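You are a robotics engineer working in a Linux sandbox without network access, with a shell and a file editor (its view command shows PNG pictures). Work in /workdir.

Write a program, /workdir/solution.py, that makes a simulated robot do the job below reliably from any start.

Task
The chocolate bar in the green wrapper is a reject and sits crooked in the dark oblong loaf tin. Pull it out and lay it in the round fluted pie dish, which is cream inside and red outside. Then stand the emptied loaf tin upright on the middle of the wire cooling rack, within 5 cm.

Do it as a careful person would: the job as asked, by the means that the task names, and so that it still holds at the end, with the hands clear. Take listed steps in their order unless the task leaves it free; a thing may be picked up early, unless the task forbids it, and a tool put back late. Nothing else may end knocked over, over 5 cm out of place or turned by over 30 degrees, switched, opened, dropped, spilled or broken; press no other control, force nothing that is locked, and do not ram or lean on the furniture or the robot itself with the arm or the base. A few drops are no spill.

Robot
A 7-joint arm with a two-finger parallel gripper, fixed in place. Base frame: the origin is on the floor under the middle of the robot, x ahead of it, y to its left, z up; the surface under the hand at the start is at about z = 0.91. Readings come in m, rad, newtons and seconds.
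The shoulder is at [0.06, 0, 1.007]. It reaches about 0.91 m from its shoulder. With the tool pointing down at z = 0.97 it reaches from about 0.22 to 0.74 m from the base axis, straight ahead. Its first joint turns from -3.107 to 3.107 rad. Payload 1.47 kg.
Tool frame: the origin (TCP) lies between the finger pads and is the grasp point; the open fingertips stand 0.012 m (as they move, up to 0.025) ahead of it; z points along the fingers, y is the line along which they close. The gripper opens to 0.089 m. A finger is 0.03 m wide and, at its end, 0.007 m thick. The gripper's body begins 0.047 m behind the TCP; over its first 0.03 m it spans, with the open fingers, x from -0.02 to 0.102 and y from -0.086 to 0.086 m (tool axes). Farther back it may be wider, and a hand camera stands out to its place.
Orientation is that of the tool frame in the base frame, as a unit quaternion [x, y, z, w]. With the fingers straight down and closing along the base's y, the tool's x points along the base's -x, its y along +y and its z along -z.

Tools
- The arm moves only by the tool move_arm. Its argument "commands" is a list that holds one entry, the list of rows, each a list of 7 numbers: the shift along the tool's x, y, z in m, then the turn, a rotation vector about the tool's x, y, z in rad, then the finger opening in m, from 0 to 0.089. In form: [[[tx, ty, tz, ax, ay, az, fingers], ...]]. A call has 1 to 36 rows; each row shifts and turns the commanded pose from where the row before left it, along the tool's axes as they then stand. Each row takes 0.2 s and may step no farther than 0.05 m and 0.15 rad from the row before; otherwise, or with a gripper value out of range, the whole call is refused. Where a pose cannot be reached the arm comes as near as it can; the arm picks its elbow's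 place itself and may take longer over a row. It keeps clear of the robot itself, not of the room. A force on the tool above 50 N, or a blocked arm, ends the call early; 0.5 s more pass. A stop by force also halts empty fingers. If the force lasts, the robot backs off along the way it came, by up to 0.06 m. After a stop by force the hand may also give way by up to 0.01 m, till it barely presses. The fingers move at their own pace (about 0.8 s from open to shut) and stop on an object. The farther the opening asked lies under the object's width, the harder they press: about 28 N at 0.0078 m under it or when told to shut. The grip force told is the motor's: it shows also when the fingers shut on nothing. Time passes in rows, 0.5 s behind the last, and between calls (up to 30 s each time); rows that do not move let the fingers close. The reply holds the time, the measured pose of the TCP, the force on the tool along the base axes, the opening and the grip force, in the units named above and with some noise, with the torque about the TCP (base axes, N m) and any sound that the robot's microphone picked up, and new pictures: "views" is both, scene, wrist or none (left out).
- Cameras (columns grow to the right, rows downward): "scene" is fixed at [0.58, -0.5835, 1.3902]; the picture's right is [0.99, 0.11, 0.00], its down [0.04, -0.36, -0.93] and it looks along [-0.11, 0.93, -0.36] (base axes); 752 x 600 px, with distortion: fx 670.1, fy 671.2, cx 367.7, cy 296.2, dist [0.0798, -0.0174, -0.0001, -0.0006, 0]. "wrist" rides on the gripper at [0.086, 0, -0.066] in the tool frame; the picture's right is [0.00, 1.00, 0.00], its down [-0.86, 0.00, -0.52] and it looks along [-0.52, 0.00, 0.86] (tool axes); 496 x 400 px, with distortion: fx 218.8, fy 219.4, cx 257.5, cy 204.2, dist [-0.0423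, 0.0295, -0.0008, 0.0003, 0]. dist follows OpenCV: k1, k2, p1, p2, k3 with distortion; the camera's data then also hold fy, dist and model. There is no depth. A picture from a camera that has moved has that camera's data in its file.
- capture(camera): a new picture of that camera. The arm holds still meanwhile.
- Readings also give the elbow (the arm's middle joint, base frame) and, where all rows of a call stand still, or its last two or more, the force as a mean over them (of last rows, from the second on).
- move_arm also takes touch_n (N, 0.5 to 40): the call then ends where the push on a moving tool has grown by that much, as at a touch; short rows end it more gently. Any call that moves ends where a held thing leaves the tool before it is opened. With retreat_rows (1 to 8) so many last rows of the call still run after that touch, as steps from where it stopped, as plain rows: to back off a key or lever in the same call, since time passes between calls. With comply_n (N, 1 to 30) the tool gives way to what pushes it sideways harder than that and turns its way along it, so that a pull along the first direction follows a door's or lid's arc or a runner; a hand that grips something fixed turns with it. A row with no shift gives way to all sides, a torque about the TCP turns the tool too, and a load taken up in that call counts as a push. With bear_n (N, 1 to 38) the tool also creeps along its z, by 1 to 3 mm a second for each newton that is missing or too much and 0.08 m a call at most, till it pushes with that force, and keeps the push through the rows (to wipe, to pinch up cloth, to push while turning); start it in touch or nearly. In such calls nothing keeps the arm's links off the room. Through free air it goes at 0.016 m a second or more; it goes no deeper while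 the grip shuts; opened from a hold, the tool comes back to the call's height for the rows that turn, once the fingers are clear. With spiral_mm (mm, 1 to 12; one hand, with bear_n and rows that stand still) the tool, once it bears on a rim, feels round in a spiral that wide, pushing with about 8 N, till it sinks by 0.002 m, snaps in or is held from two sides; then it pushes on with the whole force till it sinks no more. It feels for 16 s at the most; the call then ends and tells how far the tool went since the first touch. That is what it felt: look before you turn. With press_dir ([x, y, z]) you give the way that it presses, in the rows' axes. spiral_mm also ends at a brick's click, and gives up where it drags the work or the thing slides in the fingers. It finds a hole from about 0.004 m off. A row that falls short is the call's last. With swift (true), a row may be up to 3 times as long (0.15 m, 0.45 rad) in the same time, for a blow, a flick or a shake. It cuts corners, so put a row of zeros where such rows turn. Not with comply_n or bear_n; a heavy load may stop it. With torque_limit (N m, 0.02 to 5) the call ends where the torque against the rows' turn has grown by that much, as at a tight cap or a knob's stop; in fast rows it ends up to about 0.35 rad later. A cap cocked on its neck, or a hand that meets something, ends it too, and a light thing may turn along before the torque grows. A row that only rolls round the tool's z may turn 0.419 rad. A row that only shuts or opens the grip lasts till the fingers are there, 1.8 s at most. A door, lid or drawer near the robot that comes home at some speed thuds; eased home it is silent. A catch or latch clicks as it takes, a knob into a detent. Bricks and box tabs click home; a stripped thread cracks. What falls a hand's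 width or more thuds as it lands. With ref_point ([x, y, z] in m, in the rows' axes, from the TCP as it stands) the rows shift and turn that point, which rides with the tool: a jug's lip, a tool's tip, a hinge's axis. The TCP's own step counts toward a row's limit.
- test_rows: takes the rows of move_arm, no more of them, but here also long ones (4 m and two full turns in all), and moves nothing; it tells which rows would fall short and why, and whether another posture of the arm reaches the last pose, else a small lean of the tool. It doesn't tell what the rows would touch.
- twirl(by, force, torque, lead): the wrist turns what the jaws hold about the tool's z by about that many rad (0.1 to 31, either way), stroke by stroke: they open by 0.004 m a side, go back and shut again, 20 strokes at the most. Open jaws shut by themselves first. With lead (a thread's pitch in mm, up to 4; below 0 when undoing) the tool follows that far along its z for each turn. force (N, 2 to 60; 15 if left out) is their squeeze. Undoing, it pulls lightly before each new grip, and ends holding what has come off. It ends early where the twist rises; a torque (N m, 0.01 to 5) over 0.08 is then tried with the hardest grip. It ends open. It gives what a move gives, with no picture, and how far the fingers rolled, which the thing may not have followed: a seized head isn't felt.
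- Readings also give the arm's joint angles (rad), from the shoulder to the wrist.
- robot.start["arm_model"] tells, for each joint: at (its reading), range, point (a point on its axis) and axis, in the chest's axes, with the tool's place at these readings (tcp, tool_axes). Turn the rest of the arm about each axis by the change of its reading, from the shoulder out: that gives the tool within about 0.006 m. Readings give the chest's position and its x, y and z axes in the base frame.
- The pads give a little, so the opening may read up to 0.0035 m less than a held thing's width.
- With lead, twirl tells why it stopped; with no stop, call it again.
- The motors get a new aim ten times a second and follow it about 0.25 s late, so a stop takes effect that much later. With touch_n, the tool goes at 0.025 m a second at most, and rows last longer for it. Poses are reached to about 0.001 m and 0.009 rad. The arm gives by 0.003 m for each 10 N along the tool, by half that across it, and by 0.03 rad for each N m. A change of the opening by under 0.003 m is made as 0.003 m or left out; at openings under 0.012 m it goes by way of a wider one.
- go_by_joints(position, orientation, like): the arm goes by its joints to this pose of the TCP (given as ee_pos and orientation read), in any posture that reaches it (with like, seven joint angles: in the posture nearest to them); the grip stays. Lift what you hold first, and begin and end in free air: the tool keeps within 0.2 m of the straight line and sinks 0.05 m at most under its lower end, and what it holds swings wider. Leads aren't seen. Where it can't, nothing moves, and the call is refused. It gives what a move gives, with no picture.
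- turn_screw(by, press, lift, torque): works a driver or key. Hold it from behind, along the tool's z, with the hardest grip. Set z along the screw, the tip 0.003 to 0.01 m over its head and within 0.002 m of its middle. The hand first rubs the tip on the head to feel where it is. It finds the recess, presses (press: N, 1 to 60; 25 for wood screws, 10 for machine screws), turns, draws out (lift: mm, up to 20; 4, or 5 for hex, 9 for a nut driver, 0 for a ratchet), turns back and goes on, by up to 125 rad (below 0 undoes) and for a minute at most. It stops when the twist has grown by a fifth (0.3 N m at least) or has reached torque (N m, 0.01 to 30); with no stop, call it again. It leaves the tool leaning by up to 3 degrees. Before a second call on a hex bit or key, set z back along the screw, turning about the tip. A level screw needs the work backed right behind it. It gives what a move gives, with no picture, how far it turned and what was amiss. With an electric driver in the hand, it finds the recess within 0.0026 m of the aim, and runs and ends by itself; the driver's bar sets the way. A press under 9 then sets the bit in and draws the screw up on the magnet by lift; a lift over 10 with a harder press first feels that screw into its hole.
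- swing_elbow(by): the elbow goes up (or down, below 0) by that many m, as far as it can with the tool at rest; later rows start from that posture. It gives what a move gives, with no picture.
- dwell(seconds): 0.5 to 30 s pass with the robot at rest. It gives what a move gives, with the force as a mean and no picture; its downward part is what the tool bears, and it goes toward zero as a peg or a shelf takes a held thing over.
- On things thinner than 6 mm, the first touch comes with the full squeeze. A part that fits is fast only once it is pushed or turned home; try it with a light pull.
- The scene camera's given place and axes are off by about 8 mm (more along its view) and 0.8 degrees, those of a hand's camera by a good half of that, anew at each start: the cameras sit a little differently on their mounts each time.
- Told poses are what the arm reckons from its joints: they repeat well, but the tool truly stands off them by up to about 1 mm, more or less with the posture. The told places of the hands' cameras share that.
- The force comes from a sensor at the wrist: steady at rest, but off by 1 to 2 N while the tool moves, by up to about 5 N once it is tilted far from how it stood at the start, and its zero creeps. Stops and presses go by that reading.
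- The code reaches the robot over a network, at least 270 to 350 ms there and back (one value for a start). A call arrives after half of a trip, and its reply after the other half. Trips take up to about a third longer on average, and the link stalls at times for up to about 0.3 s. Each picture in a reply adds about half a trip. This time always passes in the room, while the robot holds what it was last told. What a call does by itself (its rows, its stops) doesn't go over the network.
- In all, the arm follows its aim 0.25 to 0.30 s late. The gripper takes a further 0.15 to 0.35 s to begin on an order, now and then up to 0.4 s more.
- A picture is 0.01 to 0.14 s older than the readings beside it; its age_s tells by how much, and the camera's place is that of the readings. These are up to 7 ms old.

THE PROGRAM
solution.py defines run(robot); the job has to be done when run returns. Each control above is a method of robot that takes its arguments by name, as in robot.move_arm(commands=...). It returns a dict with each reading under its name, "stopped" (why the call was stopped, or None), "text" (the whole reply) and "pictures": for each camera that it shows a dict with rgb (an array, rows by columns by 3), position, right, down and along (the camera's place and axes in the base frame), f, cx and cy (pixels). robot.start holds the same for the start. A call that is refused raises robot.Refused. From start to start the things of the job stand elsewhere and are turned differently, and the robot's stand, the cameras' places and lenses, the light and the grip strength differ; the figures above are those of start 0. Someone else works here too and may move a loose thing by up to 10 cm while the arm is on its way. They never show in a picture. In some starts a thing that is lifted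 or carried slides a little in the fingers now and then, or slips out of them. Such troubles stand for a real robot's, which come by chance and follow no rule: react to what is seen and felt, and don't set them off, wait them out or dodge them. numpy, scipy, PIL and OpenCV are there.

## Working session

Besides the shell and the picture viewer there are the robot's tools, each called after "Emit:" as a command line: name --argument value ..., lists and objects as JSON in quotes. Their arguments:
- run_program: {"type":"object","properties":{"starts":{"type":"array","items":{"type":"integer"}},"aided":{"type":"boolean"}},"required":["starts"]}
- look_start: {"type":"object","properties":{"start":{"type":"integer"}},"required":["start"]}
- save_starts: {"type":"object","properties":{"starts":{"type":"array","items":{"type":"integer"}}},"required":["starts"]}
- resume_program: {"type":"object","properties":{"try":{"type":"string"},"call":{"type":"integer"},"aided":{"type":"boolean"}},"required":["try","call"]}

Start 0 reads:
clock: 0.0
ee_pos: [0.3348, 0.2924, 1.1479]
orientation: [-0.001, 1.0, 0.0, 0.0]
ft_force: [0.0, 0.0, 0.0]
moment: [0.0, 0.0, 0.0]
grip_width: 0.0888
gripper_force: 0.0
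joint angles: [0.794, -0.223, 0.017, 1.758, 0.003, 1.609, -2.33]
elbow: [0.05, -0.0089, 1.3039]
chest position: [-0.0001, -0.0, 1.007]
chest axes: [[1.0, 0.0004, 0.0], [-0.0004, 1.0, 0.0], [0.0, 0.0, 1.0]]
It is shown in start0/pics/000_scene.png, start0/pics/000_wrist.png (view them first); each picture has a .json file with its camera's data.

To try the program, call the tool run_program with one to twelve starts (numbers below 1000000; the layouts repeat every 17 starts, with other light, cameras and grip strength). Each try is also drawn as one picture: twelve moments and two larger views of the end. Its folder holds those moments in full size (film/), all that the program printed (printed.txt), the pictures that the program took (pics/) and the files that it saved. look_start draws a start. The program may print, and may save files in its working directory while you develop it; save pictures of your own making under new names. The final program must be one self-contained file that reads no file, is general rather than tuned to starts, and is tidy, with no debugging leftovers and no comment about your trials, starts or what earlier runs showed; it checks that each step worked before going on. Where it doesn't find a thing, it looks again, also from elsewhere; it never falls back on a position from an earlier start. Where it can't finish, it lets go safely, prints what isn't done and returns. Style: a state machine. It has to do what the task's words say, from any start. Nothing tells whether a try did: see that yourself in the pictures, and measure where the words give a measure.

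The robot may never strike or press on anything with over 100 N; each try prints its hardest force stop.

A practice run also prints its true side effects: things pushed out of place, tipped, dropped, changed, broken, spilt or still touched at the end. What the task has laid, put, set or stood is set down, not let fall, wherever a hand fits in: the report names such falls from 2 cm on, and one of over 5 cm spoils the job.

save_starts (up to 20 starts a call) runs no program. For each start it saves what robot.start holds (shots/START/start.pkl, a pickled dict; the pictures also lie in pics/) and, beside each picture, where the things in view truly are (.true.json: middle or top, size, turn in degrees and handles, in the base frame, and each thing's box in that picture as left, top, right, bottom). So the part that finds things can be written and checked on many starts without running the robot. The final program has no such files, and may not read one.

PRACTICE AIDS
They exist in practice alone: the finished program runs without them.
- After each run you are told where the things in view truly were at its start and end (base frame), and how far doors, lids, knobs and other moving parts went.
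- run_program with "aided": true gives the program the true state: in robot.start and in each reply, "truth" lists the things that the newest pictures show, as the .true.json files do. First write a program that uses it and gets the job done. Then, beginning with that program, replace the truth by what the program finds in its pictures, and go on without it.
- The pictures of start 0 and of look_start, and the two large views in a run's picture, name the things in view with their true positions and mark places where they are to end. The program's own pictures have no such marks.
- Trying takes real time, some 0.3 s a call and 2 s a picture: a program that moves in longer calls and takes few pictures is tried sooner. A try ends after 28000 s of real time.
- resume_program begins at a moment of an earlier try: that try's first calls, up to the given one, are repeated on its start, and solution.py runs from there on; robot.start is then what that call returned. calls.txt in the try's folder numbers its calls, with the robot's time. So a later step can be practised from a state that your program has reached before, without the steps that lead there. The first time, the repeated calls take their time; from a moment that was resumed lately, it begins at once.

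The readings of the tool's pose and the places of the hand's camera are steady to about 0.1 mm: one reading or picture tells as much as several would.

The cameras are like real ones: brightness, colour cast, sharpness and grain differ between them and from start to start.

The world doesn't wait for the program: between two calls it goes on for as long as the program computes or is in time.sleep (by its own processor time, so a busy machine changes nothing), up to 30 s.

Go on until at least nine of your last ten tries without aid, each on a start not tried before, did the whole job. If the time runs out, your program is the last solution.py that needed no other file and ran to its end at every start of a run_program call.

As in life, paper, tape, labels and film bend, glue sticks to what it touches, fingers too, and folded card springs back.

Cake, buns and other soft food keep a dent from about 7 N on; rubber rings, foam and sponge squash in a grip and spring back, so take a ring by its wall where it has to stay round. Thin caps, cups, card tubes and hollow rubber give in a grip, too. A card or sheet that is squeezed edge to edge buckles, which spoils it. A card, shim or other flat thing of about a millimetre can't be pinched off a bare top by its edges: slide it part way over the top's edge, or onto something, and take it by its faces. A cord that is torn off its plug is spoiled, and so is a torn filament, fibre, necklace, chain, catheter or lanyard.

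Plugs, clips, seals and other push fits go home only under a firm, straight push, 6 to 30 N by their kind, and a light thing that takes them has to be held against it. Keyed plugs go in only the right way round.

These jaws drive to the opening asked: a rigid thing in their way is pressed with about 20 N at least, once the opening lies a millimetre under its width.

```bash
cd /workdir; ls -laR . | head -50; cat start0/pics/*.json; nproc; python3 -c "import cv2, scipy, numpy, sys; print(cv2.__version__, scipy.__version__, numpy.__version__, sys.version)"
```

```text
.:
total 16
drwxr-xr-x  4 agent agent 4096 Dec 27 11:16 .
drwxr-xr-x 22 root  root  4096 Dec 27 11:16 ..
drwxr-xr-x  2 agent agent 4096 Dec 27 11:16 pics
drwxr-xr-x  3 agent agent 4096 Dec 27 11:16 start0

./pics:
total 8
drwxr-xr-x 2 agent agent 4096 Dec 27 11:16 .
drwxr-xr-x 4 agent agent 4096 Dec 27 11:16 ..

./start0:
total 12
drwxr-xr-x 3 agent agent 4096 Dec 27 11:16 .
drwxr-xr-x 4 agent agent 4096 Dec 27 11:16 ..
drwxr-xr-x 2 agent agent 4096 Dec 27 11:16 pics

./start0/pics:
total 880
drwxr-xr-x 2 agent agent   4096 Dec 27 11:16 .
drwxr-xr-x 3 agent agent   4096 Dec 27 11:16 ..
-rw-r--r-- 1 agent agent    274 Jan  1  1970 000_scene.json
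-rw-r--r-- 1 agent agent 595398 Jan  1  1970 000_scene.png
-rw-r--r-- 1 agent agent    276 Jan  1  1970 000_wrist.json
-rw-r--r-- 1 agent agent 285153 Jan  1  1970 000_wrist.png
{"position": [0.58, -0.5835, 1.3902], "right": [0.9934, 0.1148, 0.0], "down": [0.0414, -0.358, -0.9328], "along": [-0.107, 0.9266, -0.3604], "f": 670.1, "cx": 367.7, "cy": 296.2, "fy": 671.2, "dist": [0.0798, -0.0174, -0.0001, -0.0006, 0], "model": "radial", "age_s": 0.055}{"position": [0.2484, 0.2919, 1.2149], "right": [-0.0013, 1.0, -0.0009], "down": [0.8559, 0.0015, 0.5171], "along": [0.5171, -0.0002, -0.8559], "f": 218.8, "cx": 257.5, "cy": 204.2, "fy": 219.4, "dist": [-0.0423, 0.0295, -0.0008, 0.0003, 0], "model": "radial", "age_s": 0.029}2
4.12.0 1.16.1 2.3.5 3.13.15 (main, Aug  5 2026, 12:25:43) [GCC 15.3.0]
```

View /workdir/start0/pics/000_scene.png

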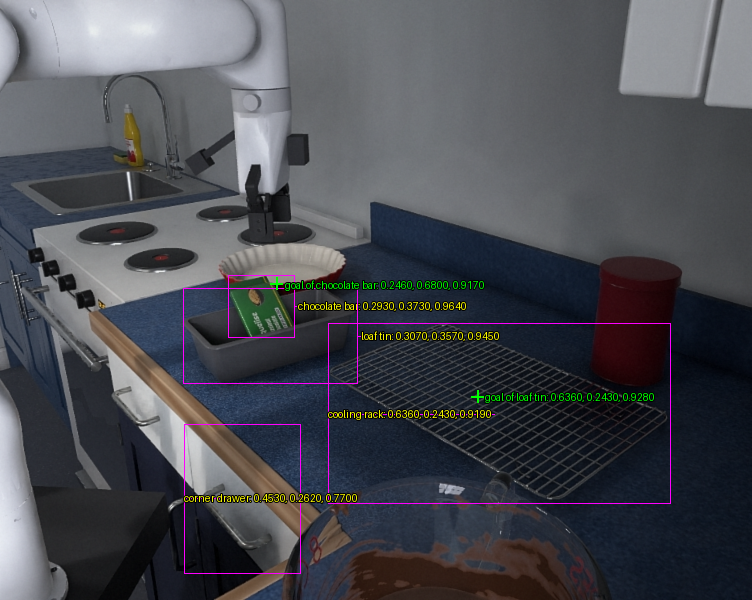

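View /workdir/start0/pics/000_wrist.png

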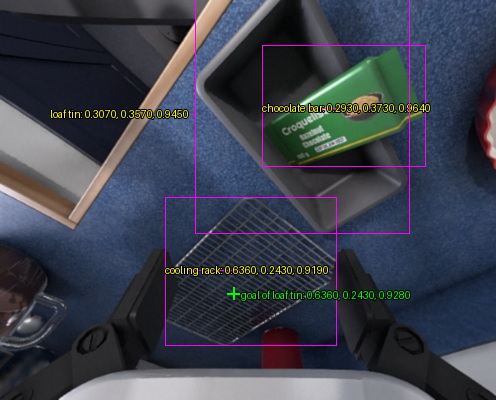

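Emit:
save_starts --starts '[0,1,2,3,4,5,6,7,8,9,10,11,12,13,14,15,16]'

```text
shots/0: start.pkl, pics/000_scene.true.json, pics/000_wrist.true.json
start 1: the simulator could not run this start; take another
shots/2: start.pkl, pics/000_scene.true.json, pics/000_wrist.true.json
shots/3: start.pkl, pics/000_scene.true.json, pics/000_wrist.true.json
shots/4: start.pkl, pics/000_scene.true.json, pics/000_wrist.true.json
shots/5: start.pkl, pics/000_scene.true.json, pics/000_wrist.true.json
shots/6: start.pkl, pics/000_scene.true.json, pics/000_wrist.true.json
shots/7: start.pkl, pics/000_scene.true.json, pics/000_wrist.true.json
shots/8: start.pkl, pics/000_scene.true.json, pics/000_wrist.true.json
shots/9: start.pkl, pics/000_scene.true.json, pics/000_wrist.true.json
shots/10: start.pkl, pics/000_scene.true.json, pics/000_wrist.true.json
shots/11: start.pkl, pics/000_scene.true.json, pics/000_wrist.true.json
shots/12: start.pkl, pics/000_scene.true.json, pics/000_wrist.true.json
shots/13: start.pkl, pics/000_scene.true.json, pics/000_wrist.true.json
shots/14: start.pkl, pics/000_scene.true.json, pics/000_wrist.true.json
shots/15: start.pkl, pics/000_scene.true.json, pics/000_wrist.true.json
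shots/16: start.pkl, pics/000_scene.true.json, pics/000_wrist.true.json
```

```bash
cd /workdir; ls shots/0 shots/0/pics; cat shots/0/pics/*.true.json; python3 -c "
import pickle
d=pickle.load(open('shots/0/start.pkl','rb'))
for k,v in d.items():
    if k=='pictures':
        for c,p in v.items():
            print(c,{a:(b if a!='rgb' else b.shape) for a,b in p.items()})
    else: print(k,repr(v))
"
```

```text
shots/0:
pics
start.pkl

shots/0/pics:
000_scene.json
000_scene.png
000_scene.true.json
000_wrist.json
000_wrist.png
000_wrist.true.json
{"time_s": 0.0, "things": [{"name": "chocolate bar", "centre": [0.293, 0.373, 0.964], "size": [0.165, 0.076, 0.013], "yaw": 130.0, "tilt": 36, "foot_top_z": [0.911, 1.017], "box": [228, 275, 294, 337]}, {"name": "pie dish", "top": [0.246, 0.68, 0.917], "size": [0.158, 0.158], "yaw": 138.0}, {"name": "loaf tin", "centre": [0.307, 0.357, 0.945], "size": [0.25, 0.13, 0.07], "yaw": -140.0, "tilt": 0, "foot_top_z": [0.91, 0.98], "box": [183, 288, 357, 383]}, {"name": "rack", "top": [0.636, 0.243, 0.928], "size": [0.38, 0.24], "yaw": -42.0}, {"name": "cooling rack", "centre": [0.636, 0.243, 0.919], "size": [0.4, 0.26, 0.018], "yaw": -42.0, "tilt": 0, "foot_top_z": [0.91, 0.928], "box": [328, 323, 670, 503]}, {"name": "corner drawer", "centre": [0.453, 0.262, 0.77], "handles": [[0.296, 0.105, 0.792]], "moves": "slides", "axis": [-0.71, -0.71, 0.0], "now": 0.0, "shut_open": [0.0, 0.38], "box": [184, 424, 300, 573]}]}{"time_s": 0.0, "things": [{"name": "chocolate bar", "centre": [0.293, 0.373, 0.964], "size": [0.165, 0.076, 0.013], "yaw": 130.0, "tilt": 36, "foot_top_z": [0.911, 1.017], "box": [262, 45, 425, 166]}, {"name": "pie dish", "top": [0.246, 0.68, 0.917], "size": [0.158, 0.158], "yaw": 138.0}, {"name": "loaf tin", "centre": [0.307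, 0.357, 0.945], "size": [0.25, 0.13, 0.07], "yaw": -140.0, "tilt": 0, "foot_top_z": [0.91, 0.98], "box": [195, -4, 409, 233]}, {"name": "rack", "top": [0.636, 0.243, 0.928], "size": [0.38, 0.24], "yaw": -42.0}, {"name": "cooling rack", "centre": [0.636, 0.243, 0.919], "size": [0.4, 0.26, 0.018], "yaw": -42.0, "tilt": 0, "foot_top_z": [0.91, 0.928], "box": [165, 197, 336, 345]}, {"name": "corner drawer", "centre": [0.453, 0.262, 0.77], "handles": [[0.296, 0.105, 0.792]], "moves": "slides", "axis": [-0.71, -0.71, 0.0], "now": 0.0, "shut_open": [0.0, 0.38]}]}stopped None
text 'clock: 0.0\nee_pos: [0.3348, 0.2924, 1.1479]\norientation: [-0.001, 1.0, 0.0, 0.0]\nft_force: [0.0, 0.0, 0.0]\nmoment: [0.0, 0.0, 0.0]\ngrip_width: 0.0888\ngripper_force: 0.0\njoint angles: [0.794, -0.223, 0.017, 1.758, 0.003, 1.609, -2.33]\nelbow: [0.05, -0.0089, 1.3039]\nchest position: [-0.0001, -0.0, 1.007]\nchest axes: [[1.0, 0.0004, 0.0], [-0.0004, 1.0, 0.0], [0.0, 0.0, 1.0]]'
clock 0.0
ee_pos [0.3348, 0.2924, 1.1479]
orientation [-0.001, 1.0, 0.0, 0.0]
ft_force [0.0, 0.0, 0.0]
moment [0.0, 0.0, 0.0]
grip_width 0.0888
gripper_force 0.0
joint angles [0.794, -0.223, 0.017, 1.758, 0.003, 1.609, -2.33]
elbow [0.05, -0.0089, 1.3039]
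chest position [-0.0001, -0.0, 1.007]
chest axes [[1.0, 0.0004, 0.0], [-0.0004, 1.0, 0.0], [0.0, 0.0, 1.0]]
scene {'position': array([ 0.58  , -0.5835,  1.3902]), 'right': array([0.9934, 0.1148, 0.    ]), 'down': array([ 0.0414, -0.358 , -0.9328]), 'along': array([-0.107 ,  0.9266, -0.3604]), 'f': 670.1, 'cx': 367.7, 'cy': 296.2, 'fy': 671.2, 'dist': array([ 0.0798, -0.0174, -0.0001, -0.0006,  0.    ]), 'model': 'radial', 'age_s': 0.055, 'rgb': (600, 752, 3)}
wrist {'position': array([0.2484, 0.2919, 1.2149]), 'right': array([-1.3e-03,  1.0e+00, -9.0e-04]), 'down': array([0.8559, 0.0015, 0.5171]), 'along': array([ 5.171e-01, -2.000e-04, -8.559e-01]), 'f': 218.8, 'cx': 257.5, 'cy': 204.2, 'fy': 219.4, 'dist': array([-0.0423,  0.0295, -0.0008,  0.0003,  0.    ]), 'model': 'radial', 'age_s': 0.029, 'rgb': (400, 496, 3)}
arm_model {'at': [0.795, -0.22375, 0.01798, 1.75667, 0.00349, 1.60902, -2.32984], 'range': [[-3.05433, 3.05433], [-2.02458, 2.05949], [-3.05433, 3.05433], [-0.05236, 3.15905], [-3.05433, 3.05433], [-1.65806, 3.10669], [-3.05433, 3.05433]], 'point': [[0.06, 0.0, 0.0], [0.06, 0.0, 0.0], [0.0145, -0.0464, 0.2857], [0.0496, -0.0092, 0.2973], [0.2828, 0.2374, 0.3877], [0.2828, 0.2374, 0.3877], [0.335, 0.2925, 0.2907]], 'axis': [[0.0, 0.0, 1.0], [-0.7138, 0.7003, 0.0], [-0.1554, -0.1584, 0.9751], [-0.7259, 0.6877, -0.004], [0.6871, 0.7255, 0.0377], [-0.726, 0.6877, -0.0004], [0.0, -0.0006, -1.0]], 'slides': [False, False, False, False, False, False, False], 'tcp': [0.335, 0.2924, 0.1409], 'tool_axes': [[-1.0, -0.0008, 0.0], [-0.0008, 1.0, -0.0006], [0.0, -0.0006, -1.0]]}
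```

```bash
cd /workdir; mkdir -p dev; cat > dev/mont.py <<'E'
import pickle,cv2,numpy as np,sys,os
S=[s for s in range(17) if os.path.exists(f'shots/{s}/start.pkl')]
for cam in ['scene','wrist']:
    ims=[]
    for s in S:
        d=pickle.load(open(f'shots/{s}/start.pkl','rb'))
        im=d['pictures'][cam]['rgb'][:,:,::-1].copy()
        cv2.putText(im,str(s),(5,25),0,0.9,(0,255,255),2)
        ims.append(im)
    print([i.shape for i in ims])
    if cam=='scene':
        for k in range(4):
            q=ims[4*k:4*k+4]
            cv2.imwrite(f'dev/m_{cam}{k}.png',np.vstack([np.hstack(q[:2]),np.hstack(q[2:])]))
    else:
        cv2.imwrite(f'dev/m_{cam}.png',np.vstack([np.hstack(ims[4*k:4*k+4]) for k in range(4)]))
E
python3 dev/mont.py
```

```text
[(600, 752, 3), (600, 752, 3), (600, 752, 3), (600, 752, 3), (600, 752, 3), (600, 752, 3), (600, 752, 3), (600, 752, 3), (600, 752, 3), (600, 752, 3), (600, 752, 3), (600, 752, 3), (600, 752, 3), (600, 752, 3), (600, 752, 3), (600, 752, 3)]
[(400, 496, 3), (400, 496, 3), (400, 496, 3), (400, 496, 3), (400, 496, 3), (400, 496, 3), (400, 496, 3), (400, 496, 3), (400, 496, 3), (400, 496, 3), (400, 496, 3), (400, 496, 3), (400, 496, 3), (400, 496, 3), (400, 496, 3), (400, 496, 3)]
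```

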